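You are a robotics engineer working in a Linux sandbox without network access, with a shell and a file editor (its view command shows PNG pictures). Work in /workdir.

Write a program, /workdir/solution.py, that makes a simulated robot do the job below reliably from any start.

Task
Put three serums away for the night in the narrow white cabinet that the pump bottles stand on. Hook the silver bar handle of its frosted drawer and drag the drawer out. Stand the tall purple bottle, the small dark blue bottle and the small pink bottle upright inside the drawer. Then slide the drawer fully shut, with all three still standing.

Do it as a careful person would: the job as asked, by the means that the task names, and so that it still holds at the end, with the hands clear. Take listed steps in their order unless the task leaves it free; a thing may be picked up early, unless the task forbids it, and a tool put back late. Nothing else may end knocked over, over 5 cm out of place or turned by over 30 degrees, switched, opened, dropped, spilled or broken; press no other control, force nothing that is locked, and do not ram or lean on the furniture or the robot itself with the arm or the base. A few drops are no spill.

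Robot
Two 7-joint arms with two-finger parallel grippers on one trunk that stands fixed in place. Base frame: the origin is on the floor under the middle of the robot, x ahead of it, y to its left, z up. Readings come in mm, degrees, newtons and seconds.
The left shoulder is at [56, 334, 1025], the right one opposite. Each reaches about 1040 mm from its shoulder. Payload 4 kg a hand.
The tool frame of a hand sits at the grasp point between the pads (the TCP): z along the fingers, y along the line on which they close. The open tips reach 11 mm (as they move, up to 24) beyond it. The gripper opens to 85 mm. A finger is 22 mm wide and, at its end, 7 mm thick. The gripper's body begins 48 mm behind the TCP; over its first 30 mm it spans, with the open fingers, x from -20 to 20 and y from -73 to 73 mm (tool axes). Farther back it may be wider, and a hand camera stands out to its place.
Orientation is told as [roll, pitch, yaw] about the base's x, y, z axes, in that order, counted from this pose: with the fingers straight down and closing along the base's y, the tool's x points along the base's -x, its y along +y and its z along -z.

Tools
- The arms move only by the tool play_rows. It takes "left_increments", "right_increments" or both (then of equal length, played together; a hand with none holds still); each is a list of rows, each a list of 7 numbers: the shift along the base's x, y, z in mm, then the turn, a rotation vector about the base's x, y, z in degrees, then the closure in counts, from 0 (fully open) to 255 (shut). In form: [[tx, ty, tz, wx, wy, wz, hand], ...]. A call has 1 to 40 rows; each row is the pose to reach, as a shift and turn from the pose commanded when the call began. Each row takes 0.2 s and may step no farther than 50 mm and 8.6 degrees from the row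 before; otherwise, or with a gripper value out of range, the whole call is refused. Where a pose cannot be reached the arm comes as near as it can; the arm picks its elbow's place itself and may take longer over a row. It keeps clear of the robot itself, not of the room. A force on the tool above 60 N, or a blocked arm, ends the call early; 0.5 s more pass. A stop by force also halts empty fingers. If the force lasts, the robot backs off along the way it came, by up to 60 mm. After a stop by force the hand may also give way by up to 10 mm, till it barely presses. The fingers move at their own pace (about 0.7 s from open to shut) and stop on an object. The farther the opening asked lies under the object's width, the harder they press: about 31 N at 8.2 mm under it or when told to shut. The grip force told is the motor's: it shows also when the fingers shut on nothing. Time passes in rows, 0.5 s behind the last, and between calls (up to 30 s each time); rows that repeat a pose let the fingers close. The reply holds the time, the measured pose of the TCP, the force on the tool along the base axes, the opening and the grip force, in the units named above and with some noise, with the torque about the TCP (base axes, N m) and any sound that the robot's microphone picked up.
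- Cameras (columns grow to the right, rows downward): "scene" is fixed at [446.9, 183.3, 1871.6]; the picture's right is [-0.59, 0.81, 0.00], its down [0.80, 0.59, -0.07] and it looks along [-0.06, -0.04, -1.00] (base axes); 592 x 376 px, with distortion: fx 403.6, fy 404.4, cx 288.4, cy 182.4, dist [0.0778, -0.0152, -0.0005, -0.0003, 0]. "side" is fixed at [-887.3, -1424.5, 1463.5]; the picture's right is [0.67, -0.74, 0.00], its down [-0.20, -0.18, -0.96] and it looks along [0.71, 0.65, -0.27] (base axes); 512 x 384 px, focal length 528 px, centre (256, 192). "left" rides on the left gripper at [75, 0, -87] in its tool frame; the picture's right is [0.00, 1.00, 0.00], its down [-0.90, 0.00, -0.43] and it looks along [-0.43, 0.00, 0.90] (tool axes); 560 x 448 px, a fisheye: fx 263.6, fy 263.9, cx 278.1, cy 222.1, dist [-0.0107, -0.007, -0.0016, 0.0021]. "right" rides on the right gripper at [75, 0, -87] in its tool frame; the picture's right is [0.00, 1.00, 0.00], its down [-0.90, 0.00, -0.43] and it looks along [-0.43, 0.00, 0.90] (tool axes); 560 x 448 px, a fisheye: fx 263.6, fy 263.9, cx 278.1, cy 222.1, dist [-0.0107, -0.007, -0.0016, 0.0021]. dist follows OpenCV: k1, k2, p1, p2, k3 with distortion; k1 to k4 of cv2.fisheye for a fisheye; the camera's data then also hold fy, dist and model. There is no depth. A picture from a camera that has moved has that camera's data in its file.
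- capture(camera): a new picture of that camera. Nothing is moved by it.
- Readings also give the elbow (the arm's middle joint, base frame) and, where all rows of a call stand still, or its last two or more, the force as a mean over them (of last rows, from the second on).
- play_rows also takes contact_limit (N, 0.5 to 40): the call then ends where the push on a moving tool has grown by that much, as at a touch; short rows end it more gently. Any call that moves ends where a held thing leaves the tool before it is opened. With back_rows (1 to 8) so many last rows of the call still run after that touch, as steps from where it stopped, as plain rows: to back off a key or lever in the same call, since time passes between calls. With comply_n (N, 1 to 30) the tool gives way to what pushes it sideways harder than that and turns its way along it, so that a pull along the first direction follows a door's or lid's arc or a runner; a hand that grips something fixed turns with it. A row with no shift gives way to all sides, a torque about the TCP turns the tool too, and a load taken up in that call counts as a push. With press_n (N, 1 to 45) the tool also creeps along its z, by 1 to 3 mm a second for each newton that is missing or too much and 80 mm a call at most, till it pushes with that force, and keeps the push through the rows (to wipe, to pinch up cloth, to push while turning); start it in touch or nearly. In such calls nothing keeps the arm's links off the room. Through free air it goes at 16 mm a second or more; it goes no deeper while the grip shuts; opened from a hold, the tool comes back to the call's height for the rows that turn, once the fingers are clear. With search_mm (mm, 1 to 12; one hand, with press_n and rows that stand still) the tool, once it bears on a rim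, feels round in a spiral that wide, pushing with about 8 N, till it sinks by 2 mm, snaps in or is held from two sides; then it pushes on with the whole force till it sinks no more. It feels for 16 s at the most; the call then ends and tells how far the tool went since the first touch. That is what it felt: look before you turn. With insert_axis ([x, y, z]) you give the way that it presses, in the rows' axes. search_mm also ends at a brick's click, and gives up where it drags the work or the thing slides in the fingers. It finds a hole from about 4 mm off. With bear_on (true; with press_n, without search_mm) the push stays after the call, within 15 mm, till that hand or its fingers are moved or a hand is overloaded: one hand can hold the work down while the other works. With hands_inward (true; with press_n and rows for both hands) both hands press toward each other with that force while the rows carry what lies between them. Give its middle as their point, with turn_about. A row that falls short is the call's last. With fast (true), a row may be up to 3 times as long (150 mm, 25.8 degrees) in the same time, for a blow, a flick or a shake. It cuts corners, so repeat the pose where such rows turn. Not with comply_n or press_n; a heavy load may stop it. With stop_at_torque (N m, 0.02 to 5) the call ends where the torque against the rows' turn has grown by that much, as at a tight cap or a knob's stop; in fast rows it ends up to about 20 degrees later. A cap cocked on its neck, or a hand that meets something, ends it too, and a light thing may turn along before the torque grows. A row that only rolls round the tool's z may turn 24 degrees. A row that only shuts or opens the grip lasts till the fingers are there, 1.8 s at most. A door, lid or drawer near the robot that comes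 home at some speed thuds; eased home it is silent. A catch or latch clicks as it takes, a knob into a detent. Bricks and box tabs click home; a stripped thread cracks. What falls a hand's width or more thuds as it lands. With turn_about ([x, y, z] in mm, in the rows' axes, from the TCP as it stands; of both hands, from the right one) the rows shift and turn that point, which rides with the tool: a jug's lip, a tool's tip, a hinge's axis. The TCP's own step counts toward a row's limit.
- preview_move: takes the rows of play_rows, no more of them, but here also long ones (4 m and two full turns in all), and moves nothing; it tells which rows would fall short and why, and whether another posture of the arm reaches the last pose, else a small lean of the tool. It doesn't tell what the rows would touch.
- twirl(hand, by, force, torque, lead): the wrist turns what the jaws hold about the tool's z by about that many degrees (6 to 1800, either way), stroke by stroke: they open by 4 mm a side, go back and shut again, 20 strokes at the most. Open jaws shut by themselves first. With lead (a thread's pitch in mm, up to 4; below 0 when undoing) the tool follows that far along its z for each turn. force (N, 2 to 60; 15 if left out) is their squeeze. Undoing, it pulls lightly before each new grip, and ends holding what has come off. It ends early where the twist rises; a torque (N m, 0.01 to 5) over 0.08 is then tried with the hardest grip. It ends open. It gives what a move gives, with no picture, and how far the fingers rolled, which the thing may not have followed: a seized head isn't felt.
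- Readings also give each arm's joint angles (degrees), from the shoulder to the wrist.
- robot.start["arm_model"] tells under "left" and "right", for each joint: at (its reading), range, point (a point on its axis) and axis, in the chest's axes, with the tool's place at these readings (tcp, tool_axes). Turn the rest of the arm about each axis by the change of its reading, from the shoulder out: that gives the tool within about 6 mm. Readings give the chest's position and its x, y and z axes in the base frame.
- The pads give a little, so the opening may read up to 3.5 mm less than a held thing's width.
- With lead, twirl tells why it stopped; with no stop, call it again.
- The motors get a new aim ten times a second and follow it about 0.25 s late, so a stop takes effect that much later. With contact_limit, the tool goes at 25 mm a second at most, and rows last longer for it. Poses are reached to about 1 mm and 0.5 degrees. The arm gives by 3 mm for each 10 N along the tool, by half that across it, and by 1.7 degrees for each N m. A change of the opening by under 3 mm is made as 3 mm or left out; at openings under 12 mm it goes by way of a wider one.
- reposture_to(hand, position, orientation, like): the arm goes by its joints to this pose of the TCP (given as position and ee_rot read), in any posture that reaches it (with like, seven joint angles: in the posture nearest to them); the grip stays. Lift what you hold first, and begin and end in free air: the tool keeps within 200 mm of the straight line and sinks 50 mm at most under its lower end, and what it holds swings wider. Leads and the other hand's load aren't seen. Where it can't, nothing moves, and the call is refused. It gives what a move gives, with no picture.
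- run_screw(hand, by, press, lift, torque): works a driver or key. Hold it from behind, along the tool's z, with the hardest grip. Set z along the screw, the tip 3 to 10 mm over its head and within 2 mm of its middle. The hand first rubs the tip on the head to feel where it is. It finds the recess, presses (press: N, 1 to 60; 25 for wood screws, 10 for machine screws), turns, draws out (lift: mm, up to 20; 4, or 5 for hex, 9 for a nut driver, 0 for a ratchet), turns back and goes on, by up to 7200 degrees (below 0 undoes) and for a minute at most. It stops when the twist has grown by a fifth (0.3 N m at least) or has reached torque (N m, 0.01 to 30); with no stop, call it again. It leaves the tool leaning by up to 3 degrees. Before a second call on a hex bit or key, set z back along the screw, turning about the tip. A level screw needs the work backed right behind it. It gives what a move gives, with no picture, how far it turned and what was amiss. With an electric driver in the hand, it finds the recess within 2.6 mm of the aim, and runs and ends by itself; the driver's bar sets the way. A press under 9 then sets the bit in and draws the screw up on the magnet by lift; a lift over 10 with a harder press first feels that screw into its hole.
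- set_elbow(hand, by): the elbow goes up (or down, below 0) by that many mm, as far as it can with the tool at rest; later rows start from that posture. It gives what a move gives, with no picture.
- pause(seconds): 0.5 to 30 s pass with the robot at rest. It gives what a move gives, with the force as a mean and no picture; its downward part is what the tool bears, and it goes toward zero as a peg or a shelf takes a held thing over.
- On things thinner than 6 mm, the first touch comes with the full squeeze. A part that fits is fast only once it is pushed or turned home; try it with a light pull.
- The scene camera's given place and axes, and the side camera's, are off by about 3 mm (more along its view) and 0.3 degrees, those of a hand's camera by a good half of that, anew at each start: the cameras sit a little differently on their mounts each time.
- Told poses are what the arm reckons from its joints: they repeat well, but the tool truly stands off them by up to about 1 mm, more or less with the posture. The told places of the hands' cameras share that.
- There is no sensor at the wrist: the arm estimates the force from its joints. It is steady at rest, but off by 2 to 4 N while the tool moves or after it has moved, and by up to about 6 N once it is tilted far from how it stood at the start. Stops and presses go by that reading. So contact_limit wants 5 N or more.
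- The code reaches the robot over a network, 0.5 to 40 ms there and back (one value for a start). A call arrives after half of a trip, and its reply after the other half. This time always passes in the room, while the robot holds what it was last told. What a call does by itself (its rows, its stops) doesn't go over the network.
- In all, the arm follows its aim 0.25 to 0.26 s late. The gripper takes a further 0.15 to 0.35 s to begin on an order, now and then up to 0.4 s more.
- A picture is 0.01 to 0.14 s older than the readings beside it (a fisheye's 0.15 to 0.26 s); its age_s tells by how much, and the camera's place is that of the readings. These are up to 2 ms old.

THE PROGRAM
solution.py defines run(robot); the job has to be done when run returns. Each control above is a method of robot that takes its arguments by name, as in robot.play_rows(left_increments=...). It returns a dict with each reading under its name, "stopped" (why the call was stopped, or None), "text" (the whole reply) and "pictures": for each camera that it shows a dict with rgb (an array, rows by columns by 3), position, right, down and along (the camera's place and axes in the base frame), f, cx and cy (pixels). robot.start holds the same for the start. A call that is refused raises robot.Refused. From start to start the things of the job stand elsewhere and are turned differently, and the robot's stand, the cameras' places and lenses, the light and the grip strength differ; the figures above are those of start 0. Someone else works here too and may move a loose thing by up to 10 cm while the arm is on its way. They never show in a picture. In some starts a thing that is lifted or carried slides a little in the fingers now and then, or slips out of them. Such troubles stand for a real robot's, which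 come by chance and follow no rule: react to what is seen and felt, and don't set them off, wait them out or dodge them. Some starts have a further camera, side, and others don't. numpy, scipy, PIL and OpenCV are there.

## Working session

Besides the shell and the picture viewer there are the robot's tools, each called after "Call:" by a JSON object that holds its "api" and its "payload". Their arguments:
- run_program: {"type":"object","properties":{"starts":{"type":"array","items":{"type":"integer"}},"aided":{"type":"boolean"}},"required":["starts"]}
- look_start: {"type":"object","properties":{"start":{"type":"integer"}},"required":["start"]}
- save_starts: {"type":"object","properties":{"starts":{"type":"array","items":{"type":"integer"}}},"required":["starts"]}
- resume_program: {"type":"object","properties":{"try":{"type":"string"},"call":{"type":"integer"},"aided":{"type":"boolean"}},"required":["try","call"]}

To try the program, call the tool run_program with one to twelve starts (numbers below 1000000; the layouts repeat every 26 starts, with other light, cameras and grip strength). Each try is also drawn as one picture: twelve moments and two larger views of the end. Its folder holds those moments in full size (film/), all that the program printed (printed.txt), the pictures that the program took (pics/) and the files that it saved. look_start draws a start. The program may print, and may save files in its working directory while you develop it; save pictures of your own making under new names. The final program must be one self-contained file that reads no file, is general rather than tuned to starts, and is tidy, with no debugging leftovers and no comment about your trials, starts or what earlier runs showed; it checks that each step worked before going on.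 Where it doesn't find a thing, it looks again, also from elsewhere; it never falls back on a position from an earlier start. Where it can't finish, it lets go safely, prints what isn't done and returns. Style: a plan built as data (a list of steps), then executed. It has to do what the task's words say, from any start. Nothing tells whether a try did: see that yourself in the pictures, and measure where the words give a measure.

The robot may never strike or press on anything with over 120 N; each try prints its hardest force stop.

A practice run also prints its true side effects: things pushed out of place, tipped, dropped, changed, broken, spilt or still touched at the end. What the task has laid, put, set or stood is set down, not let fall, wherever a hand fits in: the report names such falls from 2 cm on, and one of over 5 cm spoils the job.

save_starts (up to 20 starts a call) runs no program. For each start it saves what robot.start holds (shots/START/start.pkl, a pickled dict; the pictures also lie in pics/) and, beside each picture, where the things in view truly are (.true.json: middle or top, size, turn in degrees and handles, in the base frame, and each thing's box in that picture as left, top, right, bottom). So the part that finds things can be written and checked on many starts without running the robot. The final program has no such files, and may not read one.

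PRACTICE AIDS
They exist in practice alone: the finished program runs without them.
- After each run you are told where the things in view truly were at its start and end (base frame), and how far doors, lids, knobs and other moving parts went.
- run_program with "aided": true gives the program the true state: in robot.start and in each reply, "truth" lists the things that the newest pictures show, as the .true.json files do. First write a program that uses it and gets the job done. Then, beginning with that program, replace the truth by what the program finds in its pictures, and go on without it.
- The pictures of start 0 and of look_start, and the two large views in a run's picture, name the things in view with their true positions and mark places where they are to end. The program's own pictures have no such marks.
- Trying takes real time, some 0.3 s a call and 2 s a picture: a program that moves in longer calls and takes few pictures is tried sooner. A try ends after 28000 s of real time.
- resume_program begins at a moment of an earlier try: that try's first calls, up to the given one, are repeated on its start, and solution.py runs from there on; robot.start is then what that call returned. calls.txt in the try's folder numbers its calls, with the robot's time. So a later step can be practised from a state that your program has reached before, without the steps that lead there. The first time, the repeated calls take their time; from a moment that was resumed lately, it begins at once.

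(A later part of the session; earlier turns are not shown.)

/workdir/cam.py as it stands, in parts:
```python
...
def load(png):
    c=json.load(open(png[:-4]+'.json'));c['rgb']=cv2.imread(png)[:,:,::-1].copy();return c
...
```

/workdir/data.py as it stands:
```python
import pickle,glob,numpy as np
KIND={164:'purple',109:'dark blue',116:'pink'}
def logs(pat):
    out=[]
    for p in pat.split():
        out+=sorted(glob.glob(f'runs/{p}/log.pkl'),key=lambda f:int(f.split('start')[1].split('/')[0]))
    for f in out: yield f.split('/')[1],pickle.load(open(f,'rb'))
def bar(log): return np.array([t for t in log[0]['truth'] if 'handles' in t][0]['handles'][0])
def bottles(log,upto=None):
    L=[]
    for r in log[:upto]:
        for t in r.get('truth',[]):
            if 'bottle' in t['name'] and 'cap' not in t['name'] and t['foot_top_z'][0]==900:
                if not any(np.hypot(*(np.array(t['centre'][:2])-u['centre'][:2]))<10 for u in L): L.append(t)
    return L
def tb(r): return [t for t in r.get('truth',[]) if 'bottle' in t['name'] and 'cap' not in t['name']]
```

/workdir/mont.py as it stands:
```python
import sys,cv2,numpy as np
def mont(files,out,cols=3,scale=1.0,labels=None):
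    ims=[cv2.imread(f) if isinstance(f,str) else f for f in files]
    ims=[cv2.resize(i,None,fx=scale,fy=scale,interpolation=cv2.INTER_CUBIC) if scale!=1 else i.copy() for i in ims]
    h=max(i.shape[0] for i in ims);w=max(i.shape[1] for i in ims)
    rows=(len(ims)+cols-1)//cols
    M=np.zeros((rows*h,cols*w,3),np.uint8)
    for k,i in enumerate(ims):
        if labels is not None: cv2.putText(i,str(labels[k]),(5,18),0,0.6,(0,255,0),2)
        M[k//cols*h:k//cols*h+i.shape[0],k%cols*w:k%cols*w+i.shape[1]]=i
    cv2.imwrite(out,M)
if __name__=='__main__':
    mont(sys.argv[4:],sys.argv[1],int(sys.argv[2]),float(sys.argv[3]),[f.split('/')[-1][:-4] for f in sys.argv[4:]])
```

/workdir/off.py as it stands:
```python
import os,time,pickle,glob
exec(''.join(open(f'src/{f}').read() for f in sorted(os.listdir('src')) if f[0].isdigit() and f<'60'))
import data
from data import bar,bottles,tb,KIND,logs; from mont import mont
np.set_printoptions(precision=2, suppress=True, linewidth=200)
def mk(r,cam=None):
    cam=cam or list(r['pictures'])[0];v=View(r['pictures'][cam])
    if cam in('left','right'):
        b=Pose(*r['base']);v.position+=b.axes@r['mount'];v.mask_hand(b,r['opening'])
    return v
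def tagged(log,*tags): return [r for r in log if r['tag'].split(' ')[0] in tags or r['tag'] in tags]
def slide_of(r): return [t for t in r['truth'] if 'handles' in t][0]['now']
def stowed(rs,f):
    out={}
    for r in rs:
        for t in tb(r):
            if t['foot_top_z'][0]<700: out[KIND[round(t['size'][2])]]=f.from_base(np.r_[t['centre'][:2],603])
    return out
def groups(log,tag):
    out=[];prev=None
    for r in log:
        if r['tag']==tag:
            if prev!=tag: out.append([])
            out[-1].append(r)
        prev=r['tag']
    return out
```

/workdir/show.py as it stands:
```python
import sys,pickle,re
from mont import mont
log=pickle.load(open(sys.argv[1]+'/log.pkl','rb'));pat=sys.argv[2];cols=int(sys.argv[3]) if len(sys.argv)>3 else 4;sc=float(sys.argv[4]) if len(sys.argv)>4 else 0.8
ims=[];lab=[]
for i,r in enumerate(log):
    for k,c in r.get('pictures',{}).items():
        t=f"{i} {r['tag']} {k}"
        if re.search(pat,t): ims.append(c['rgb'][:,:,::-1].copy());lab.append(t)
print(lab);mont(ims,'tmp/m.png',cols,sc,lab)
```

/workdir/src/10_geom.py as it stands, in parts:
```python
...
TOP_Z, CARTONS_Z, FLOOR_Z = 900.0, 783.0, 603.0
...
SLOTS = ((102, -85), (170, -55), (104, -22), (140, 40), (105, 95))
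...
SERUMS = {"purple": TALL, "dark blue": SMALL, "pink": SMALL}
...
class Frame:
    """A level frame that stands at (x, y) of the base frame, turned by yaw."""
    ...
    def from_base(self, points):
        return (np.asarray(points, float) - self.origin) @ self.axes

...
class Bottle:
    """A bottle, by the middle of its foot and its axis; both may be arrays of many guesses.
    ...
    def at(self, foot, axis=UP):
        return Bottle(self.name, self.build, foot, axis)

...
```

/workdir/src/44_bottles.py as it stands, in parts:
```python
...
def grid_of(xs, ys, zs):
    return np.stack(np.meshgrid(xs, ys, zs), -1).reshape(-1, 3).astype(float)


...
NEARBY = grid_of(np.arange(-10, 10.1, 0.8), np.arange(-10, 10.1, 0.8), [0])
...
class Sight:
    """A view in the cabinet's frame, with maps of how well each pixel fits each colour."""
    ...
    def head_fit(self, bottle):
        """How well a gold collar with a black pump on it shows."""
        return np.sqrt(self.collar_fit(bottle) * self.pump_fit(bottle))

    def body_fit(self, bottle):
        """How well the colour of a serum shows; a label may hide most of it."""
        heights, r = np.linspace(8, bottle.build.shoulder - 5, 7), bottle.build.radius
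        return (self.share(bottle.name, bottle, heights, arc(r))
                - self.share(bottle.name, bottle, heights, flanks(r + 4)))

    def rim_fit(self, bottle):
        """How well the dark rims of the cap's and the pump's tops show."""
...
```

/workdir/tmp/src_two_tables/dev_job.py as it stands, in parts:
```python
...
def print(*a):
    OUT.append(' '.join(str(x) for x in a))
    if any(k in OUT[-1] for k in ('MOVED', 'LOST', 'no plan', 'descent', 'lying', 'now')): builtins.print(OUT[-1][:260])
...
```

Call:
{"api": "run_program", "payload": {"starts": [1,25,101,102,103,104,105,106,107,108,109,110], "aided": true}}

```text
start 1: the program ran to its end; ended at 316 s after 176 calls; force stops 0; side effects: none; picture: runs/023_start1/film.png
truly, at the start (base frame, mm): serum cabinet drawer middle [829.0, 172.0, 647.0], slid to 0.0 (shut 0.0, open 330.0); serum bottle middle [672.0, 165.0, 982.0], turned 176.0 degrees; serum bottle middle [793.0, 129.0, 955.0], turned -135.0 degrees; serum bottle middle [789.0, 69.0, 958.0], turned 48.0 degrees; serum bottle cap middle [672.0, 165.0, 1051.0], turned 176.0 degrees
truly, at the end (base frame, mm): serum cabinet drawer middle [829.0, 172.0, 647.0], slid to -0.0 (shut 0.0, open 330.0); serum bottle middle [819.0, 47.0, 685.0], turned 133.0 degrees; serum bottle middle [846.0, 115.0, 658.0], turned -107.0 degrees; serum bottle middle [776.0, 93.0, 661.0], turned 5.0 degrees; serum bottle cap middle [819.0, 47.0, 754.0], turned 133.0 degrees; serum bottle cap middle [846.0, 115.0, 703.0], turned -107.0 degrees; hydra serum box middle [852.0, 238.0, 693.0], turned -47.0 degrees; calm serum box middle [895.0, 195.0, 693.0], turned -43.0 degrees; serum bottle cap middle [829.0, 303.0,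 1016.0], turned -53.0 degrees; firming serum box middle [809.0, 279.0, 693.0], turned -42.0 degrees; daily toner box middle [936.0, 151.0, 693.0], turned -46.0 degrees; serum bottle middle [829.0, 303.0, 963.0], turned -53.0 degrees; serum bottle middle [832.0, 223.0, 959.0], turned -55.0 degrees; hydra serum box middle [911.0, 296.0, 693.0], turned -47.0 degrees; calm serum box middle [954.0, 255.0, 693.0], turned -48.0 degrees; cleanser bottle middle [916.0, 376.0, 984.0], turned -41.0 degrees
truly, parts that move: serum cabinet drawer slides from 0 (shut) to 330 (open) mm: 0 at the start, 0 to 322.2 on the way, -0 at the end; backrest release lever turns from 0 (shut) to 25 (open) degrees: -0 at the start, -0 to -0 on the way, -0 at the end
The three serums stand in the drawer, and it is shut.

start 25: the program ran to its end; ended at 548 s after 306 calls; force stops 0; side effects: none; picture: runs/023_start25/film.png
truly, at the start (base frame, mm): serum cabinet drawer middle [865.0, 207.0, 647.0], slid to 0.0 (shut 0.0, open 330.0); serum bottle middle [812.0, 184.0, 982.0], turned -154.0 degrees; serum bottle middle [750.0, 141.0, 955.0], turned -135.0 degrees; serum bottle middle [861.0, 42.0, 958.0], turned -6.0 degrees; serum bottle cap middle [750.0, 141.0, 1000.0], turned -135.0 degrees; serum bottle cap middle [785.0, 315.0, 1016.0], turned -53.0 degrees; serum bottle cap middle [812.0, 184.0, 1051.0], turned -154.0 degrees; serum bottle middle [788.0, 236.0, 959.0], turned -55.0 degrees; serum bottle middle [785.0, 315.0, 963.0], turned -53.0 degrees
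truly, at the end (base frame, mm): serum cabinet drawer middle [637.0, -20.0, 647.0], slid to 321.6 (shut 0.0, open 330.0); serum bottle middle [567.0, -30.0, 685.0], turned -123.0 degrees; serum cabinet drawer inside top [668.0, 10.0, 603.0], turned -45.0 degrees; serum bottle middle [654.0, -77.0, 658.0], turned -147.0 degrees; serum bottle middle [583.0, -100.0, 661.0], turned -53.0 degrees; serum bottle cap middle [567.0, -30.0, 754.0], turned -124.0 degrees; serum bottle cap middle [654.0, -77.0, 703.0], turned -147.0 degrees; serum bottle cap middle [785.0, 315.0, 1016.0], turned -53.0 degrees; hydra serum box middle [660.0, 45.0, 693.0], turned -48.0 degrees; calm serum box middle [703.0, 3.0, 693.0], turned -43.0 degrees; firming serum box middle [617.0, 86.0, 693.0], turned -42.0 degrees; daily toner box middle [744.0, -41.0, 693.0], turned -46.0 degrees; cleanser bottle cap middle [873.0, 389.0, 1053.0], turned -41.0 degrees; serum bottle middle [785.0, 315.0, 963.0], turned -53.0 degrees; serum bottle middle [788.0, 236.0, 959.0], turned -55.0 degrees; serum bottle cap middle [909.0, 433.0, 1048.0], turned -50.0 degrees
truly, parts that move: serum cabinet drawer slides from 0 (shut) to 330 (open) mm: 0 at the start, 0 to 321.6 on the way, 321.6 at the end; backrest release lever turns from 0 (shut) to 25 (open) degrees: -0 at the start, -0 to -0 on the way, -0 at the end
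come_to_fallen purple True q[29, 72, -5, 98, 18, -58, 0] [0.1s]
come_to_fallen purple True q[38, 74, 4, 55, -5, 53, 14] [0.1s]
look_on_top  [3.1s]
look_on_top  [6.4s]
Stopped: the purple bottle is not in sight. Not done: stand the third serum in the drawer; slide the drawer shut; take the hand off the bar.

start 101: the program ran to its end; ended at 329 s after 191 calls; force stops 0; side effects: none; picture: runs/023_start101/film.png
truly, at the start (base frame, mm): serum cabinet drawer middle [935.0, 136.0, 647.0], slid to 0.0 (shut 0.0, open 330.0); serum bottle middle [974.0, 37.0, 982.0], turned -50.0 degrees; serum bottle middle [891.0, 85.0, 955.0], turned -135.0 degrees; serum bottle middle [851.0, 110.0, 958.0], turned 53.0 degrees
truly, at the end (base frame, mm): serum cabinet drawer middle [710.0, -89.0, 647.0], slid to 318.8 (shut 0.0, open 330.0); serum bottle middle [651.0, -162.0, 685.0], turned -101.0 degrees; serum cabinet drawer inside top [741.0, -59.0, 603.0], turned -45.0 degrees; serum bottle middle [720.0, -138.0, 658.0], turned -147.0 degrees; serum bottle middle [701.0, -201.0, 661.0], turned 24.0 degrees; serum bottle cap middle [651.0, -162.0, 754.0], turned -101.0 degrees; serum bottle cap middle [720.0, -138.0, 703.0], turned -147.0 degrees; hydra serum box middle [732.0, -23.0, 693.0], turned -48.0 degrees; calm serum box middle [775.0, -66.0, 693.0], turned -43.0 degrees; firming serum box middle [690.0, 18.0, 693.0], turned -42.0 degrees; daily toner box middle [817.0, -110.0, 693.0], turned -46.0 degrees; hydra serum box middle [792.0, 36.0, 693.0], turned -47.0 degrees; calm serum box middle [834.0, -6.0, 693.0], turned -48.0 degrees; firming serum box middle [751.0, 79.0, 693.0], turned -45.0 degrees; daily toner box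 middle [877.0, -47.0, 693.0], turned -47.0 degrees; serum bottle cap middle [926.0, 259.0, 1016.0], turned -53.0 degrees
truly, parts that move: serum cabinet drawer slides from 0 (shut) to 330 (open) mm: 0 at the start, 0 to 318.8 on the way, 318.8 at the end; backrest release lever turns from 0 (shut) to 25 (open) degrees: -0 at the start, -0 to -0 on the way, -0 at the end
look_on_top  [5.2s]
Stopped: the pink bottle is not in sight. Not done: stand the third serum in the drawer; slide the drawer shut; take the hand off the bar.

start 102: the program ran to its end; ended at 282 s after 152 calls; force stops 0; side effects: none; picture: runs/023_start102/film.png
truly, at the start (base frame, mm): serum cabinet drawer middle [935.0, 137.0, 647.0], slid to 0.0 (shut 0.0, open 330.0); serum bottle middle [781.0, 181.0, 982.0], turned -162.0 degrees; serum bottle middle [818.0, 73.0, 955.0], turned -135.0 degrees; serum bottle middle [985.0, 26.0, 958.0], turned 33.0 degrees
truly, at the end (base frame, mm): serum cabinet drawer middle [935.0, 137.0, 647.0], slid to -0.0 (shut 0.0, open 330.0); serum bottle middle [926.0, 11.0, 685.0], turned 148.0 degrees; serum bottle middle [953.0, 79.0, 658.0], turned -145.0 degrees; serum bottle middle [891.0, 49.0, 661.0], turned -33.0 degrees; serum bottle cap middle [926.0, 11.0, 754.0], turned 148.0 degrees; serum bottle cap middle [953.0, 79.0, 703.0], turned -145.0 degrees; hydra serum box middle [958.0, 202.0, 693.0], turned -47.0 degrees; calm serum box middle [1001.0, 160.0, 693.0], turned -43.0 degrees; firming serum box middle [915.0, 243.0, 693.0], turned -42.0 degrees; daily toner box middle [1042.0, 116.0, 693.0], turned -46.0 degrees; serum bottle middle [856.0, 168.0, 959.0], turned -55.0 degrees; serum bottle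 cap middle [853.0, 247.0, 1016.0], turned -53.0 degrees; serum bottle middle [944.0, 149.0, 966.0], turned -41.0 degrees; serum bottle middle [916.0, 196.0, 965.0], turned -57.0 degrees; serum bottle middle [853.0, 247.0, 963.0], turned -53.0 degrees; serum bottle middle [1005.0, 85.0, 986.0], turned -42.0 degrees
truly, parts that move: serum cabinet drawer slides from 0 (shut) to 330 (open) mm: 0 at the start, 0 to 321.6 on the way, -0 at the end; backrest release lever turns from 0 (shut) to 25 (open) degrees: -0 at the start, -0 to -0 on the way, -0 at the end
The three serums stand in the drawer, and it is shut.

start 103: the program ran to its end; ended at 357 s after 216 calls; force stops 0; side effects: none; picture: runs/023_start103/film.png
truly, at the start (base frame, mm): serum cabinet drawer middle [865.0, 207.0, 647.0], slid to 0.0 (shut 0.0, open 330.0); serum bottle middle [812.0, 184.0, 982.0], turned -154.0 degrees; serum bottle middle [750.0, 142.0, 955.0], turned -135.0 degrees; serum bottle middle [861.0, 43.0, 958.0], turned -6.0 degrees
truly, at the end (base frame, mm): serum cabinet drawer middle [637.0, -21.0, 647.0], slid to 322.7 (shut 0.0, open 330.0); serum bottle middle [575.0, -93.0, 685.0], turned 104.0 degrees; serum cabinet drawer inside top [667.0, 10.0, 603.0], turned -45.0 degrees; serum bottle middle [624.0, -132.0, 658.0], turned 165.0 degrees; serum bottle middle [645.0, -70.0, 661.0], turned -15.0 degrees; serum bottle cap middle [575.0, -93.0, 754.0], turned 103.0 degrees; serum bottle cap middle [624.0, -132.0, 703.0], turned 165.0 degrees; serum bottle cap middle [785.0, 316.0, 1016.0], turned -53.0 degrees; hydra serum box middle [659.0, 45.0, 693.0], turned -47.0 degrees; calm serum box middle [702.0, 2.0, 693.0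], turned -43.0 degrees; firming serum box middle [616.0, 86.0, 693.0], turned -42.0 degrees; daily toner box middle [744.0, -42.0, 693.0], turned -46.0 degrees; cleanser bottle cap middle [872.0, 389.0, 1053.0], turned -41.0 degrees; serum bottle middle [785.0, 316.0, 963.0], turned -53.0 degrees; serum bottle middle [788.0, 236.0, 959.0], turned -55.0 degrees; serum bottle cap middle [909.0, 433.0, 1048.0], turned -50.0 degrees
truly, parts that move: serum cabinet drawer slides from 0 (shut) to 330 (open) mm: 0 at the start, 0 to 322.7 on the way, 322.7 at the end; backrest release lever turns from 0 (shut) to 25 (open) degrees: -0 at the start, -0 to -0 on the way, -0 at the end
look_on_top  [6.3s]
Stopped: the dark blue bottle is not in sight. Not done: stand the third serum in the drawer; slide the drawer shut; take the hand off the bar.

start 104: the program ran to its end; ended at 284 s after 152 calls; force stops 0; side effects: none; picture: runs/023_start104/film.png
truly, at the start (base frame, mm): serum cabinet drawer middle [829.0, 172.0, 647.0], slid to 0.0 (shut 0.0, open 330.0); serum bottle middle [661.0, 151.0, 982.0], turned 42.0 degrees; serum bottle middle [706.0, 114.0, 955.0], turned -135.0 degrees; serum bottle middle [868.0, -8.0, 958.0], turned -64.0 degrees; serum bottle cap middle [661.0, 151.0, 1051.0], turned 42.0 degrees; serum bottle cap middle [706.0, 114.0, 1000.0], turned -135.0 degrees
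truly, at the end (base frame, mm): serum cabinet drawer middle [829.0, 172.0, 647.0], slid to -0.0 (shut 0.0, open 330.0); serum bottle middle [821.0, 45.0, 685.0], turned 7.0 degrees; serum bottle middle [847.0, 114.0, 658.0], turned -145.0 degrees; serum bottle middle [778.0, 92.0, 661.0], turned -110.0 degrees; serum bottle cap middle [821.0, 45.0, 754.0], turned 7.0 degrees; serum bottle cap middle [847.0, 114.0, 703.0], turned -145.0 degrees; serum bottle cap middle [742.0, 288.0, 1016.0], turned -53.0 degrees; cleanser bottle cap middle [829.0, 361.0, 1053.0], turned -41.0 degrees; serum bottle middle [742.0, 288.0, 963.0], turned -53.0 degrees; calm serum box middle [895.0, 195.0, 693.0], turned -43.0 degrees; hydra serum box middle [852.0, 238.0, 693.0], turned -47.0 degrees; daily toner box middle [936.0, 151.0, 693.0], turned -46.0 degrees; firming serum box middle [809.0, 279.0, 693.0], turned -42.0 degrees; serum bottle cap middle [866.0, 405.0, 1048.0], turned -50.0 degrees; serum bottle middle [745.0, 209.0, 959.0], turned -55.0 degrees; cleanser bottle middle [829.0, 361.0, 984.0], turned -41.0 degrees
truly, parts that move: serum cabinet drawer slides from 0 (shut) to 330 (open) mm: 0 at the start, 0 to 323.7 on the way, -0 at the end; backrest release lever turns from 0 (shut) to 25 (open) degrees: -0 at the start, -0 to -0 on the way, -0 at the end
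The three serums stand in the drawer, and it is shut.

start 105: the program ran to its end; ended at 572 s after 305 calls; force stops 0; side effects: none; picture: runs/023_start105/film.png
truly, at the start (base frame, mm): serum cabinet drawer middle [829.0, 172.0, 647.0], slid to 0.0 (shut 0.0, open 330.0); serum bottle middle [672.0, 165.0, 982.0], turned 176.0 degrees; serum bottle middle [793.0, 129.0, 955.0], turned -135.0 degrees; serum bottle middle [789.0, 69.0, 958.0], turned 48.0 degrees; serum bottle cap middle [672.0, 165.0, 1051.0], turned 176.0 degrees; serum bottle cap middle [793.0, 129.0, 1000.0], turned -135.0 degrees; serum bottle cap middle [829.0, 303.0, 1016.0], turned -53.0 degrees; serum bottle middle [832.0, 223.0, 959.0], turned -55.0 degrees
truly, at the end (base frame, mm): serum cabinet drawer middle [602.0, -56.0, 647.0], slid to 321.9 (shut 0.0, open 330.0); serum bottle middle [532.0, -69.0, 685.0], turned 180.0 degrees; serum cabinet drawer inside top [632.0, -25.0, 603.0], turned -45.0 degrees; serum bottle middle [620.0, -117.0, 658.0], turned -144.0 degrees; serum bottle middle [550.0, -140.0, 661.0], turned -1.0 degrees; serum bottle cap middle [532.0, -69.0, 754.0], turned 180.0 degrees; serum bottle cap middle [620.0, -117.0, 703.0], turned -144.0 degrees; hydra serum box middle [624.0, 10.0, 693.0], turned -48.0 degrees; calm serum box middle [667.0, -33.0, 693.0], turned -43.0 degrees; serum bottle cap middle [829.0, 303.0, 1016.0], turned -53.0 degrees; firming serum box middle [581.0, 51.0, 693.0], turned -42.0 degrees; daily toner box middle [709.0, -77.0, 693.0], turned -46.0 degrees; serum bottle middle [829.0, 303.0, 963.0], turned -53.0 degrees; cleanser bottle cap middle [916.0, 376.0, 1053.0], turned -41.0 degrees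; serum bottle middle [832.0, 223.0, 959.0], turned -55.0 degrees; hydra serum box middle [684.0, 69.0, 693.0], turned -47.0 degrees
truly, parts that move: serum cabinet drawer slides from 0 (shut) to 330 (open) mm: 0 at the start, 0 to 322.1 on the way, 321.9 at the end; backrest release lever turns from 0 (shut) to 25 (open) degrees: -0 at the start, -0 to -0 on the way, -0 at the end
come_to_fallen purple True q[33, 71, -5, 98, 21, -56, 0] [0.1s]
come_to_fallen purple True q[38, 73, -5, 57, 6, 52, 2] [0.1s]
look_on_top  [2.7s]
look_on_top  [5.8s]
Stopped: the purple bottle is not in sight. Not done: stand the third serum in the drawer; slide the drawer shut; take the hand off the bar.

start 106: the program ran to its end; ended at 273 s after 152 calls; force stops 0; side effects: none; picture: runs/023_start106/film.png
truly, at the start (base frame, mm): serum cabinet drawer middle [935.0, 137.0, 647.0], slid to 0.0 (shut 0.0, open 330.0); serum bottle middle [757.0, 166.0, 982.0], turned -163.0 degrees; serum bottle middle [803.0, 88.0, 955.0], turned -135.0 degrees; serum bottle middle [950.0, -32.0, 958.0], turned -81.0 degrees
truly, at the end (base frame, mm): serum cabinet drawer middle [935.0, 137.0, 647.0], slid to -0.0 (shut 0.0, open 330.0); serum bottle middle [922.0, 13.0, 685.0], turned 149.0 degrees; serum bottle middle [949.0, 80.0, 658.0], turned -146.0 degrees; serum bottle middle [879.0, 58.0, 661.0], turned -128.0 degrees; serum bottle cap middle [922.0, 13.0, 754.0], turned 149.0 degrees; serum bottle cap middle [949.0, 80.0, 703.0], turned -146.0 degrees; hydra serum box middle [958.0, 202.0, 693.0], turned -47.0 degrees; calm serum box middle [1001.0, 160.0, 693.0], turned -43.0 degrees; firming serum box middle [915.0, 243.0, 693.0], turned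 -42.0 degrees; daily toner box middle [1042.0, 116.0, 693.0], turned -46.0 degrees; serum bottle cap middle [839.0, 261.0, 1016.0], turned -53.0 degrees; serum bottle middle [842.0, 182.0, 959.0], turned -55.0 degrees; serum bottle middle [930.0, 164.0, 966.0], turned -41.0 degrees; serum bottle middle [839.0, 261.0, 963.0], turned -53.0 degrees; cleanser bottle cap middle [927.0, 335.0, 1053.0], turned -41.0 degrees; serum bottle middle [901.0, 211.0, 965.0], turned -57.0 degrees
truly, parts that move: serum cabinet drawer slides from 0 (shut) to 330 (open) mm: 0 at the start, 0 to 320.3 on the way, -0 at the end; backrest release lever turns from 0 (shut) to 25 (open) degrees: -0 at the start, -0 to -0 on the way, -0 at the end
The three serums stand in the drawer, and it is shut.

start 107: the program ran to its end; ended at 279 s after 152 calls; force stops 0; side effects: none; picture: runs/023_start107/film.png
truly, at the start (base frame, mm): serum cabinet drawer middle [900.0, 172.0, 647.0], slid to 0.0 (shut 0.0, open 330.0); serum bottle middle [876.0, -18.0, 982.0], turned -150.0 degrees; serum bottle middle [866.0, 131.0, 955.0], turned -135.0 degrees; serum bottle middle [752.0, 163.0, 958.0], turned 79.0 degrees
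truly, at the end (base frame, mm): serum cabinet drawer middle [900.0, 172.0, 647.0], slid to -0.0 (shut 0.0, open 330.0); serum bottle middle [889.0, 48.0, 685.0], turned 172.0 degrees; serum bottle middle [918.0, 116.0, 658.0], turned 159.0 degrees; serum bottle middle [848.0, 95.0, 661.0], turned 24.0 degrees; serum bottle cap middle [889.0, 48.0, 754.0], turned 172.0 degrees; serum bottle cap middle [918.0, 116.0, 703.0], turned 159.0 degrees; hydra serum box middle [922.0, 238.0, 693.0], turned -47.0 degrees; calm serum box middle [965.0, 195.0, 693.0], turned -43.0 degrees; firming serum box middle [880.0, 279.0, 693.0], turned -42.0 degrees; daily toner box middle [1007.0, 151.0, 693.0], turned -46.0 degrees; serum bottle cap middle [902.0, 305.0, 1016.0], turned -53.0 degrees; serum bottle middle [905.0, 225.0, 959.0], turned -55.0 degrees; hydra serum box middle [982.0, 296.0, 693.0], turned -47.0 degrees; calm serum box middle [1024.0, 255.0, 693.0], turned -48.0 degrees; daily toner box middle [1067.0, 214.0, 693.0], turned -47.0 degrees; firming serum box middle [941.0, 340.0, 693.0], turned -45.0 degrees
truly, parts that move: serum cabinet drawer slides from 0 (shut) to 330 (open) mm: 0 at the start, 0 to 322 on the way, -0 at the end; backrest release lever turns from 0 (shut) to 25 (open) degrees: -0 at the start, -0 to -0 on the way, -0 at the end
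The three serums stand in the drawer, and it is shut.

start 108: the program ran to its end; ended at 276 s after 153 calls; force stops 0; side effects: none; picture: runs/023_start108/film.png
truly, at the start (base frame, mm): serum cabinet drawer middle [900.0, 172.0, 647.0], slid to 0.0 (shut 0.0, open 330.0); serum bottle middle [738.0, 205.0, 982.0], turned 67.0 degrees; serum bottle middle [836.0, 101.0, 955.0], turned -135.0 degrees; serum bottle middle [868.0, 41.0, 958.0], turned 128.0 degrees; serum bottle cap middle [738.0, 205.0, 1051.0], turned 67.0 degrees
truly, at the end (base frame, mm): serum cabinet drawer middle [900.0, 172.0, 647.0], slid to -0.0 (shut 0.0, open 330.0); serum bottle middle [889.0, 49.0, 685.0], turned 16.0 degrees; serum bottle middle [912.0, 118.0, 658.0], turned -133.0 degrees; serum bottle middle [846.0, 94.0, 661.0], turned 78.0 degrees; serum bottle cap middle [889.0, 49.0, 754.0], turned 16.0 degrees; serum bottle cap middle [912.0, 118.0, 703.0], turned -133.0 degrees; hydra serum box middle [922.0, 238.0, 693.0], turned -47.0 degrees; calm serum box middle [965.0, 195.0, 693.0], turned -43.0 degrees; firming serum box middle [880.0, 279.0, 693.0], turned -42.0 degrees; daily toner box middle [1007.0, 151.0, 693.0], turned -46.0 degrees; serum bottle middle [875.0, 195.0, 959.0], turned -55.0 degrees; serum bottle cap middle [870.0, 274.0, 1016.0], turned -53.0 degrees; serum bottle middle [962.0, 176.0, 966.0], turned -41.0 degrees; serum bottle middle [870.0, 274.0, 963.0], turned -53.0 degrees; hydra serum box middle [982.0, 296.0, 693.0], turned -47.0 degrees; calm serum box middle [1024.0, 255.0, 693.0], turned -48.0 degrees
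truly, parts that move: serum cabinet drawer slides from 0 (shut) to 330 (open) mm: 0 at the start, 0 to 322.8 on the way, -0 at the end; backrest release lever turns from 0 (shut) to 25 (open) degrees: -0 at the start, -0 to -0 on the way, -0 at the end
The three serums stand in the drawer, and it is shut.

start 109: the program ran to its end; ended at 392 s after 247 calls; force stops 0; side effects: none; picture: runs/023_start109/film.png
truly, at the start (base frame, mm): serum cabinet drawer middle [829.0, 172.0, 647.0], slid to 0.0 (shut 0.0, open 330.0); serum bottle middle [807.0, 60.0, 982.0], turned -175.0 degrees; serum bottle middle [718.0, 54.0, 955.0], turned -135.0 degrees; serum bottle middle [701.0, 197.0, 958.0], turned -39.0 degrees; serum bottle cap middle [718.0, 54.0, 1000.0], turned -135.0 degrees
truly, at the end (base frame, mm): serum cabinet drawer middle [829.0, 172.0, 647.0], slid to 0.2 (shut 0.0, open 330.0); serum bottle middle [820.0, 44.0, 685.0], turned 147.0 degrees; serum bottle middle [848.0, 112.0, 658.0], turned -141.0 degrees; serum bottle middle [778.0, 91.0, 661.0], turned -120.0 degrees; serum bottle cap middle [820.0, 44.0, 754.0], turned 147.0 degrees; serum bottle cap middle [848.0, 112.0, 703.0], turned -141.0 degrees; serum bottle cap middle [754.0, 228.0, 1016.0], turned -53.0 degrees; serum bottle middle [757.0, 148.0, 959.0], turned -55.0 degrees; cleanser bottle cap middle [841.0, 301.0, 1053.0], turned -41.0 degrees; hydra serum box middle [851.0, 237.0, 693.0], turned -48.0 degrees; calm serum box middle [895.0, 195.0, 693.0], turned -43.0 degrees; daily toner box middle [936.0, 151.0, 693.0], turned -46.0 degrees; firming serum box middle [809.0, 278.0, 693.0], turned -42.0 degrees; serum bottle cap middle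 [879.0, 344.0, 1048.0], turned -50.0 degrees; serum bottle middle [754.0, 228.0, 963.0], turned -53.0 degrees; serum bottle middle [845.0, 129.0, 966.0], turned -41.0 degrees
truly, parts that move: serum cabinet drawer slides from 0 (shut) to 330 (open) mm: 0 at the start, 0 to 320 on the way, 0.2 at the end; backrest release lever turns from 0 (shut) to 25 (open) degrees: -0 at the start, -0 to -0 on the way, -0 at the end
look_on_top  [3.1s]
look_on_top  [2.9s]
look_on_top  [3.0s]
The three serums stand in the drawer, and it is shut.

start 110: the program ran to its end; ended at 270 s after 151 calls; force stops 0; side effects: none; picture: runs/023_start110/film.png
truly, at the start (base frame, mm): serum cabinet drawer middle [900.0, 172.0, 647.0], slid to 0.0 (shut 0.0, open 330.0); serum bottle middle [846.0, 3.0, 982.0], turned -114.0 degrees; serum bottle middle [864.0, 129.0, 955.0], turned -135.0 degrees; serum bottle middle [938.0, 2.0, 958.0], turned 106.0 degrees
truly, at the end (base frame, mm): serum cabinet drawer middle [900.0, 172.0, 647.0], slid to -0.0 (shut 0.0, open 330.0); serum bottle middle [890.0, 45.0, 685.0], turned -152.0 degrees; serum bottle middle [916.0, 114.0, 658.0], turned -150.0 degrees; serum bottle middle [848.0, 90.0, 661.0], turned 59.0 degrees; serum bottle cap middle [890.0, 45.0, 754.0], turned -152.0 degrees; serum bottle cap middle [916.0, 114.0, 703.0], turned -150.0 degrees; hydra serum box middle [922.0, 238.0, 693.0], turned -47.0 degrees; calm serum box middle [965.0, 195.0, 693.0], turned -43.0 degrees; firming serum box middle [880.0, 279.0, 693.0], turned -42.0 degrees; daily toner box middle [1007.0, 151.0, 693.0], turned -46.0 degrees; serum bottle cap middle [899.0, 303.0, 1016.0], turned -53.0 degrees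; serum bottle middle [903.0, 223.0, 959.0], turned -55.0 degrees; hydra serum box middle [982.0, 296.0, 693.0], turned -47.0 degrees; calm serum box middle [1024.0, 255.0, 693.0], turned -48.0 degrees; daily toner box middle [1067.0, 214.0, 693.0], turned -47.0 degrees; firming serum box middle [941.0, 340.0, 693.0], turned -45.0 degrees
truly, parts that move: serum cabinet drawer slides from 0 (shut) to 330 (open) mm: 0 at the start, 0 to 322.2 on the way, -0 at the end; backrest release lever turns from 0 (shut) to 25 (open) degrees: -0 at the start, -0 to -0 on the way, -0 at the end
The three serums stand in the drawer, and it is shut.
```

```bash
cd /workdir && for s in 25 101 103 105; do echo "== $s"; grep -E "locate|known|choose|look_in|tour|sag|set_down \[" runs/023_start$s/out.txt | cut -c1-110 | sed 's/\[[0-9.]*s\]//' | tail -n 30 | grep -vE "^sag|^set_down" | head -22; done; echo == 109; grep -vE "stop set|locate|known" runs/023_start109/out.txt | cut -c1-120 | head -30
```

```text
== 25
choose purple [-221.  -121.2  608.3] [0.1 0.3 1. ] gap 12 yaw -95 pitch 21 away [  0.   0. 220.] place [140.  
   locate dark blue [-147.6  -56.3  603. ] tilt 0 F 0.64
   known dark blue 0.58
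   locate pink [-205.4   -6.6  606.1] tilt 12 F 0.41
   known pink 0.35
   locate purple [-177.8   64.4  621.5] tilt 90 F 0.82
   known purple 0.09
look_in_drawer ['dark blue', 'pink'] 
choose purple [-177.8   64.4  621.5] [-0. -1.  0.] gap 7 yaw 88 pitch 88 away [-11.6  69.9 208.3] place [ 355.
choose purple [  45.8 -118.6  900. ] [ 0. -0.  1.] gap 22 yaw -67 pitch 35 away [ 0.  0. 60.] place [140.   44
   locate dark blue [-148.3  -56.7  603. ] tilt 0 F 0.48
   known dark blue 0.44
   locate pink [-215.4  -22.   603. ] tilt 0 F 0.40
   known pink 0.36
   locate purple [-187.1   12.6  606.9] tilt 12 F 0.29
   known purple 0.25
look_in_drawer ['dark blue', 'pink'] 
choose NONE 
   locate purple [ 393.3 -130.   908.1] tilt 26 F 0.13
   locate dark blue [-148.   -55.8  603. ] tilt 0 F 0.54
   known dark blue 0.49
   locate pink [-215.6  -22.6  603. ] tilt 0 F 0.40
== 101
   locate pink [-204.1  -74.9  603. ] tilt 0 F 0.75
   known pink 0.68
look_in_drawer ['pink'] 
choose dark blue [130.6  -6.5 900. ]  gap 14 yaw -62 pitch 35 away [ 0.  0. 60.] place [168.6 -40.3 674.5] p35
   locate pink [-204.1  -75.2  603. ] tilt 0 F 0.65
   known pink 0.59
   locate dark blue [-146.   -43.6  603. ] tilt 0 F 0.83
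   known dark blue 0.75
look_in_drawer ['dark blue', 'pink'] 
choose purple [155.4 -98.2 900. ]  gap 18 yaw -63 pitch 25 away [ 0.  0. 60.] place [106.2  -7.  716.4] p25 [0
   locate pink [-209.5  -48.4  606.5] tilt 13 F 0.20
   known pink 0.12
   locate dark blue [-145.6  -43.7  603. ] tilt 0 F 0.73
   known dark blue 0.67
   locate purple [-212.9  -13.2  603. ] tilt 0 F 0.78
   known purple 0.71
look_in_drawer ['dark blue', 'purple'] 
choose NONE 
   locate pink [244.8 -14.2 910. ] tilt 42 F 0.14
   locate dark blue [-145.8  -44.   603. ] tilt 0 F 0.75
   known dark blue 0.68
   locate purple [-212.6  -12.8  603. ] tilt 0 F 0.79
== 103
choose pink [  81.7 -116.5  900. ]  gap 14 yaw -65 pitch 35 away [ 0.  0. 60.] place [168.6 -40.3 674.5] p35 [
   locate dark blue [-210.6  -73.7  603. ] tilt 0 F 0.62
   known dark blue 0.56
   locate pink [-151.3  -45.7  603. ] tilt 0 F 1.07
   known pink 0.97
look_in_drawer ['dark blue', 'pink'] 
choose purple [147.2  18.6 900. ]  gap 7 yaw -8 pitch 35 away [ 0.  0. 60.] place [105.4  -7.3 717.3] p35 [0.8
choose purple [149.   18.6 900. ]  gap 6 yaw -8 pitch 35 away [ 0.  0. 60.] place [105.4  -7.3 717.3] p35 [0.8
   locate dark blue [-217.7 -110.7  610.7] tilt 31 F 0.18
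   known dark blue 0.12
   locate pink [-151.5  -45.2  603. ] tilt 0 F 1.08
   known pink 0.98
   locate purple [-216.6  -12.6  603. ] tilt 0 F 0.76
   known purple 0.69
look_in_drawer ['pink', 'purple'] 
choose NONE 
   locate dark blue [264.   48.9 903.2] tilt 12 F 0.12
   locate pink [-152.2  -45.8  603. ] tilt 0 F 1.14
   known pink 1.02
   locate purple [-217.9  -12.7  603. ] tilt 0 F 0.76
   known purple 0.69
   locate dark blue [-210.1  -85.8  616.4] tilt 63 F 0.14
== 105
choose purple [-224.1 -117.8  608. ] [0.  0.3 1. ] gap 12 yaw -100 pitch 22 away [  0.   0. 220.] place [140. 
   locate dark blue [-152.5  -56.6  603. ] tilt 0 F 0.60
   known dark blue 0.54
   locate pink [-215.7   -7.8  605.4] tilt 9 F 0.40
   known pink 0.33
   locate purple [-182.    71.7  621.5] tilt 90 F 0.90
   known purple 0.07
look_in_drawer ['dark blue', 'pink'] 
choose purple [-182.    71.7  621.5] [-0. -1.  0.] gap 8 yaw 89 pitch 88 away [ -0.   -1.5 130. ] place [ 355.
choose purple [  47.1 -122.1  900. ] [ 0. -0.  1.] gap 22 yaw -70 pitch 35 away [ 0.  0. 60.] place [140.   44
   locate dark blue [-150.8  -57.3  603. ] tilt 0 F 0.61
   known dark blue 0.55
   locate pink [-217.2  -24.3  603. ] tilt 0 F 0.45
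   known pink 0.41
   locate purple [-177.8   38.9  603. ] tilt 0 F 0.29
   known purple 0.26
look_in_drawer ['dark blue', 'pink'] 
choose NONE 
   locate purple [435.5 -97.  909.8] tilt 32 F 0.14
   locate dark blue [-150.6  -57.5  603. ] tilt 0 F 0.65
   known dark blue 0.58
   locate pink [-217.8  -24.1  603. ] tilt 0 F 0.47
== 109
update_top 5 views 16 bottles unseen [] frame [689.6  30.5  44.8] [2.3s]
drag_to 319.5 w11.7 [0.0s]
choose purple [104.6 -63.7 900. ]  gap 17 yaw -69 pitch 40 away [ 0.  0. 60.] place [103.3 -80.6 717.7] p40 [0.6s]
   near dark blue [5.4 4.1 0. ] 0.60
sight_neighbours purple False [0.1s]
update_top 5 views 16 bottles unseen [] frame [689.6  30.5  44.8] [2.8s]
look_on_top  [3.1s]
come_to_standing purple False q[40, 45, -36, 65, 89, 92, -105] [3.2s]
choose purple [105.2 -62.5 900. ]  gap 17 yaw -69 pitch 40 away [ 0.  0. 60.] place [103.3 -80.6 717.7] p40 [0.7s]
   near dark blue [5.6 3.5 0. ] 0.57
sight_neighbours purple False [0.1s]
update_top 5 views 16 bottles unseen [] frame [689.6  30.5  44.8] [2.6s]
look_on_top  [2.9s]
come_to_standing purple False q[40, 45, -37, 65, 89, 92, -105] [3.0s]
choose purple [105.  -62.7 900. ]  gap 17 yaw -69 pitch 40 away [ 0.  0. 60.] place [103.3 -80.6 717.7] p40 [0.6s]
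   near dark blue [4.9 3.3 0. ] 0.56
sight_neighbours purple False [0.1s]
update_top 5 views 16 bottles unseen [] frame [689.6  30.5  44.8] [2.7s]
look_on_top  [3.0s]
come_to_standing purple False q[40, 45, -36, 65, 89, 92, -105] [3.1s]
choose purple [105.3 -62.7 900. ]  gap 17 yaw -69 pitch 40 away [ 0.  0. 60.] place [103.3 -80.6 717.7] p40 [0.6s]
   near purple [-1.2 -0.5  0. ] 1.17
   near purple [ 0.3 -0.2  0. ] 1.34
   near purple [-0.4  0.9  0. ] 1.11
come_to_standing purple True q[-7, 51, -53, 74, 74, 31, -44] [0.4s]
sag purple -0.5 [0.1s]
take purple True w35.6 [0.2s]
set_down [-0.2  0.1 -0.6] [0.0s]
carry purple True q[7, 60, -52, 90, 106, 14, -61] [0.1s]
look_in_drawer ['purple'] [1.5s]
```

```bash
cd /workdir && cat > tmp/v.py <<'E'
import sys; sys.path.insert(0,'.')
from off import *
ims=[];lab=[]
for s,k in ((25,2),(25,-1),(101,-1),(103,-1),(105,2)):
    log=pickle.load(open(f'runs/023_start{s}/log.pkl','rb'))
    g=groups(log,'look_in_drawer')[k][:3]
    for r in g:
        im=r['pictures']['left']['rgb'][30:340,130:430,::-1].copy(); ims.append(im); lab.append(f'{s} {k}')
mont(ims,'tmp/m.png',6,0.85,lab)
E
python tmp/v.py; grep -E "locate purple|known purple" runs/023_start{25,105}/out.txt | head -30 | cut -c1-100 | sed -n '1,7p;15,22p'
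```

```text
runs/023_start25/out.txt:   locate purple [-222.4 -119.4  608.3] tilt 17 F 0.61
runs/023_start25/out.txt:   known purple 0.54
runs/023_start25/out.txt:   locate purple [-215.4  -85.6  603. ] tilt 0 F 0.59
runs/023_start25/out.txt:   known purple 0.54
runs/023_start25/out.txt:   locate purple [-221.  -121.2  608.3] tilt 17 F 0.57
runs/023_start25/out.txt:   known purple 0.40
runs/023_start25/out.txt:   locate purple [-177.8   64.4  621.5] tilt 90 F 0.82
runs/023_start105/out.txt:   locate purple [-216.4  -85.   603. ] tilt 0 F 0.68
runs/023_start105/out.txt:   known purple 0.62
runs/023_start105/out.txt:   locate purple [-224.1 -117.8  608. ] tilt 16 F 0.54
runs/023_start105/out.txt:   known purple 0.39
runs/023_start105/out.txt:   locate purple [-182.    71.7  621.5] tilt 90 F 0.90
runs/023_start105/out.txt:   known purple 0.07
runs/023_start105/out.txt:   locate purple [-177.8   38.9  603. ] tilt 0 F 0.29
runs/023_start105/out.txt:   known purple 0.26
```

View /workdir/tmp/m.png

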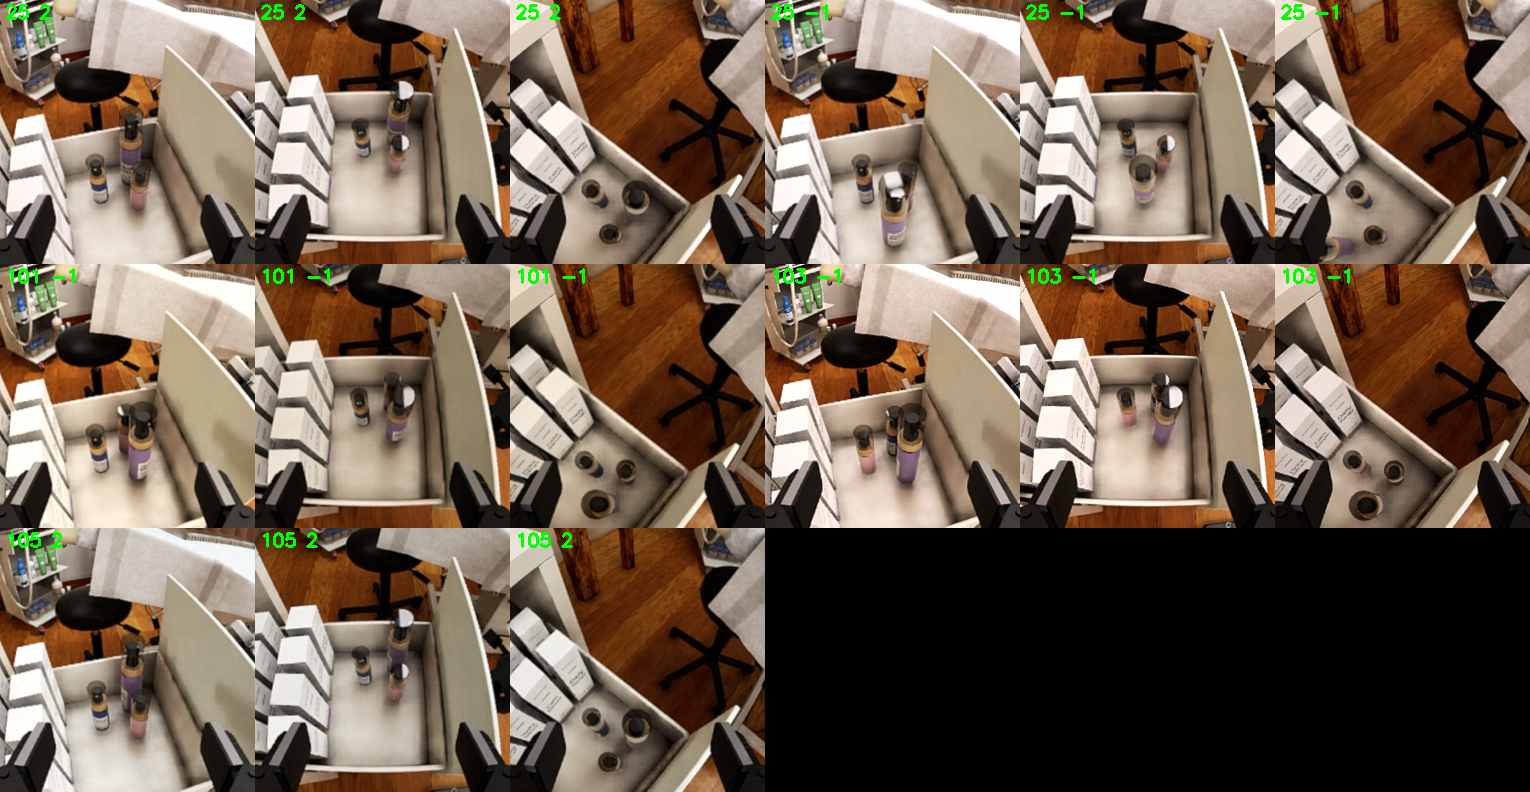

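```bash
cd /workdir && cat > t_stand.py <<'E'
from off import *
import sys
from multiprocessing import Pool
def one(d):
    log=pickle.load(open(d+'/log.pkl','rb')); out=[]
    for g in groups(log,'look_in_drawer'):
        g=g[:3]; f=Frame(*g[0]['frame'])
        sl=[slide_of(r) for r in g if any('handles' in t for t in r['truth'])]; sl=sl[0] if sl else 321
        floor=grid_of(np.arange(62,225,6),np.arange(-112,113,6),[FLOOR_Z])-[sl,0,0]
        S=[Sight(mk(r),f,floor) for r in g]
        T={KIND.get(round(t['size'][2])):t for r in g for t in r['truth'] if t['name']=='serum bottle' and t['centre'][2]<850}
        up={n:Bottle(n,SERUMS[n],f.from_base(np.r_[t['centre'][:2],603])) for n,t in T.items() if n and t['tilt']<3}
        for n in SERUMS:
            C=[(1,up[n])] if n in up else []
            for x,y in SLOTS:
                b=Bottle(n,SERUMS[n],[x-sl,y,603])
                if all(np.linalg.norm(o.foot-b.foot)>35 for o in up.values()): C.append((0,b))
            for lab,b in C:
                G=b.at(b.foot+NEARBY)
                P=np.array([[s.head_fit(G),s.rim_fit(G),s.body_fit(G)] for s in S])
                out.append((d,lab,n,b.foot+[sl,0,0],P.astype(np.float16),len(T)-len(up)))
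    return out
if __name__=='__main__':
    R=sum(Pool(2).map(one,sorted(glob.glob(sys.argv[1]))),[])
    pickle.dump(R,open('tmp/stand.pkl','wb'))
E
time python t_stand.py 'runs/02[023]_start*'; cat > tmp/st.py <<'E'
import pickle,numpy as np
np.set_printoptions(precision=2,suppress=True,linewidth=200)
R=pickle.load(open('tmp/stand.pkl','rb'))
def rep(name,fn):
    v=np.array([fn(r[4].astype(float)) for r in R]); l=np.array([r[1] for r in R])
    print(name,'pos',np.sort(v[l==1])[:8],np.median(v[l==1]).round(2),'neg',np.sort(v[l==0])[-8:],(l==1).sum(),(l==0).sum()); return v,l
F=lambda P:P[:,0]+P[:,1]+.6*P[:,2]
rep('mean',lambda P:F(P).mean(0).max())
rep('top2',lambda P:np.sort(F(P),0)[-2:].mean(0).max())
rep('top1',lambda P:F(P).max())
rep('rim mean',lambda P:P[:,1].mean(0).max())
rep('rim top1',lambda P:P[:,1].max())
rep('rim v3',lambda P:P[2,1].max())
rep('hr mean',lambda P:(P[:,0]+P[:,1]).mean(0).max())
rep('h2r mean',lambda P:(P[:,0]+2*P[:,1]+.5*P[:,2]).mean(0).max())
rep('h2r top2',lambda P:np.sort(P[:,0]+2*P[:,1]+.5*P[:,2],0)[-2:].mean(0).max())
E
python tmp/st.py
```

```text
mean pos [0.7  0.7  0.71 0.72 0.73 0.73 0.74 0.75] 1.03 neg [0.37 0.38 0.38 0.4  0.41 0.41 0.47 0.54] 145 735
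top2 pos [0.82 0.84 0.85 0.85 0.86 0.86 0.88 0.93] 1.3 neg [0.49 0.57 0.59 0.59 0.6  0.61 0.61 0.68] 145 735
top1 pos [0.97 0.99 1.03 1.05 1.08 1.09 1.09 1.09] 1.66 neg [0.75 0.78 0.81 0.85 0.88 1.01 1.01 1.11] 145 735
rim mean pos [0.28 0.29 0.3  0.3  0.3  0.3  0.3  0.31] 0.54 neg [0.32 0.32 0.34 0.34 0.34 0.34 0.35 0.35] 145 735
rim top1 pos [0.69 0.7  0.71 0.72 0.72 0.72 0.73 0.73] 1.0 neg [0.69 0.7  0.7  0.71 0.72 0.73 0.78 0.78] 145 735
rim v3 pos [0.3  0.32 0.34 0.34 0.37 0.62 0.68 0.69] 1.0 neg [0.69 0.7  0.7  0.71 0.72 0.73 0.78 0.78] 145 735
hr mean pos [0.5  0.51 0.53 0.54 0.61 0.63 0.63 0.64] 0.8 neg [0.34 0.34 0.34 0.35 0.35 0.36 0.41 0.41] 145 735
h2r mean pos [0.97 0.98 0.98 1.03 1.03 1.03 1.04 1.04] 1.48 neg [0.68 0.69 0.69 0.7  0.7  0.72 0.73 0.8 ] 145 735
h2r top2 pos [1.34 1.38 1.4  1.41 1.46 1.55 1.59 1.6 ] 1.98 neg [0.94 0.98 1.   1.03 1.05 1.07 1.08 1.09] 145 735
real	0m23.926s
user	0m43.764s
sys	0m2.206s
```

```bash
cd /workdir && python show.py runs/023_start109 'sight_neighbours purple' 5 0.6; grep -h "near" runs/02[23]*/out.txt | awk '{print $NF}' | sort -n | head -30 | tr '\n' ' '
```

```text
['7 sight_neighbours purple left', '13 sight_neighbours purple left', '19 sight_neighbours purple left', '25 sight_neighbours purple left', '26 sight_neighbours purple left']
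0.18 0.19 0.56 0.57 0.60 0.77 0.78 0.78 0.78 0.80 0.80 0.80 0.81 0.83 0.85 0.86 0.86 0.86 0.86 0.87 0.87 0.88 0.90 0.90 0.90 0.90 0.91 0.92 0.93 0.93 
```

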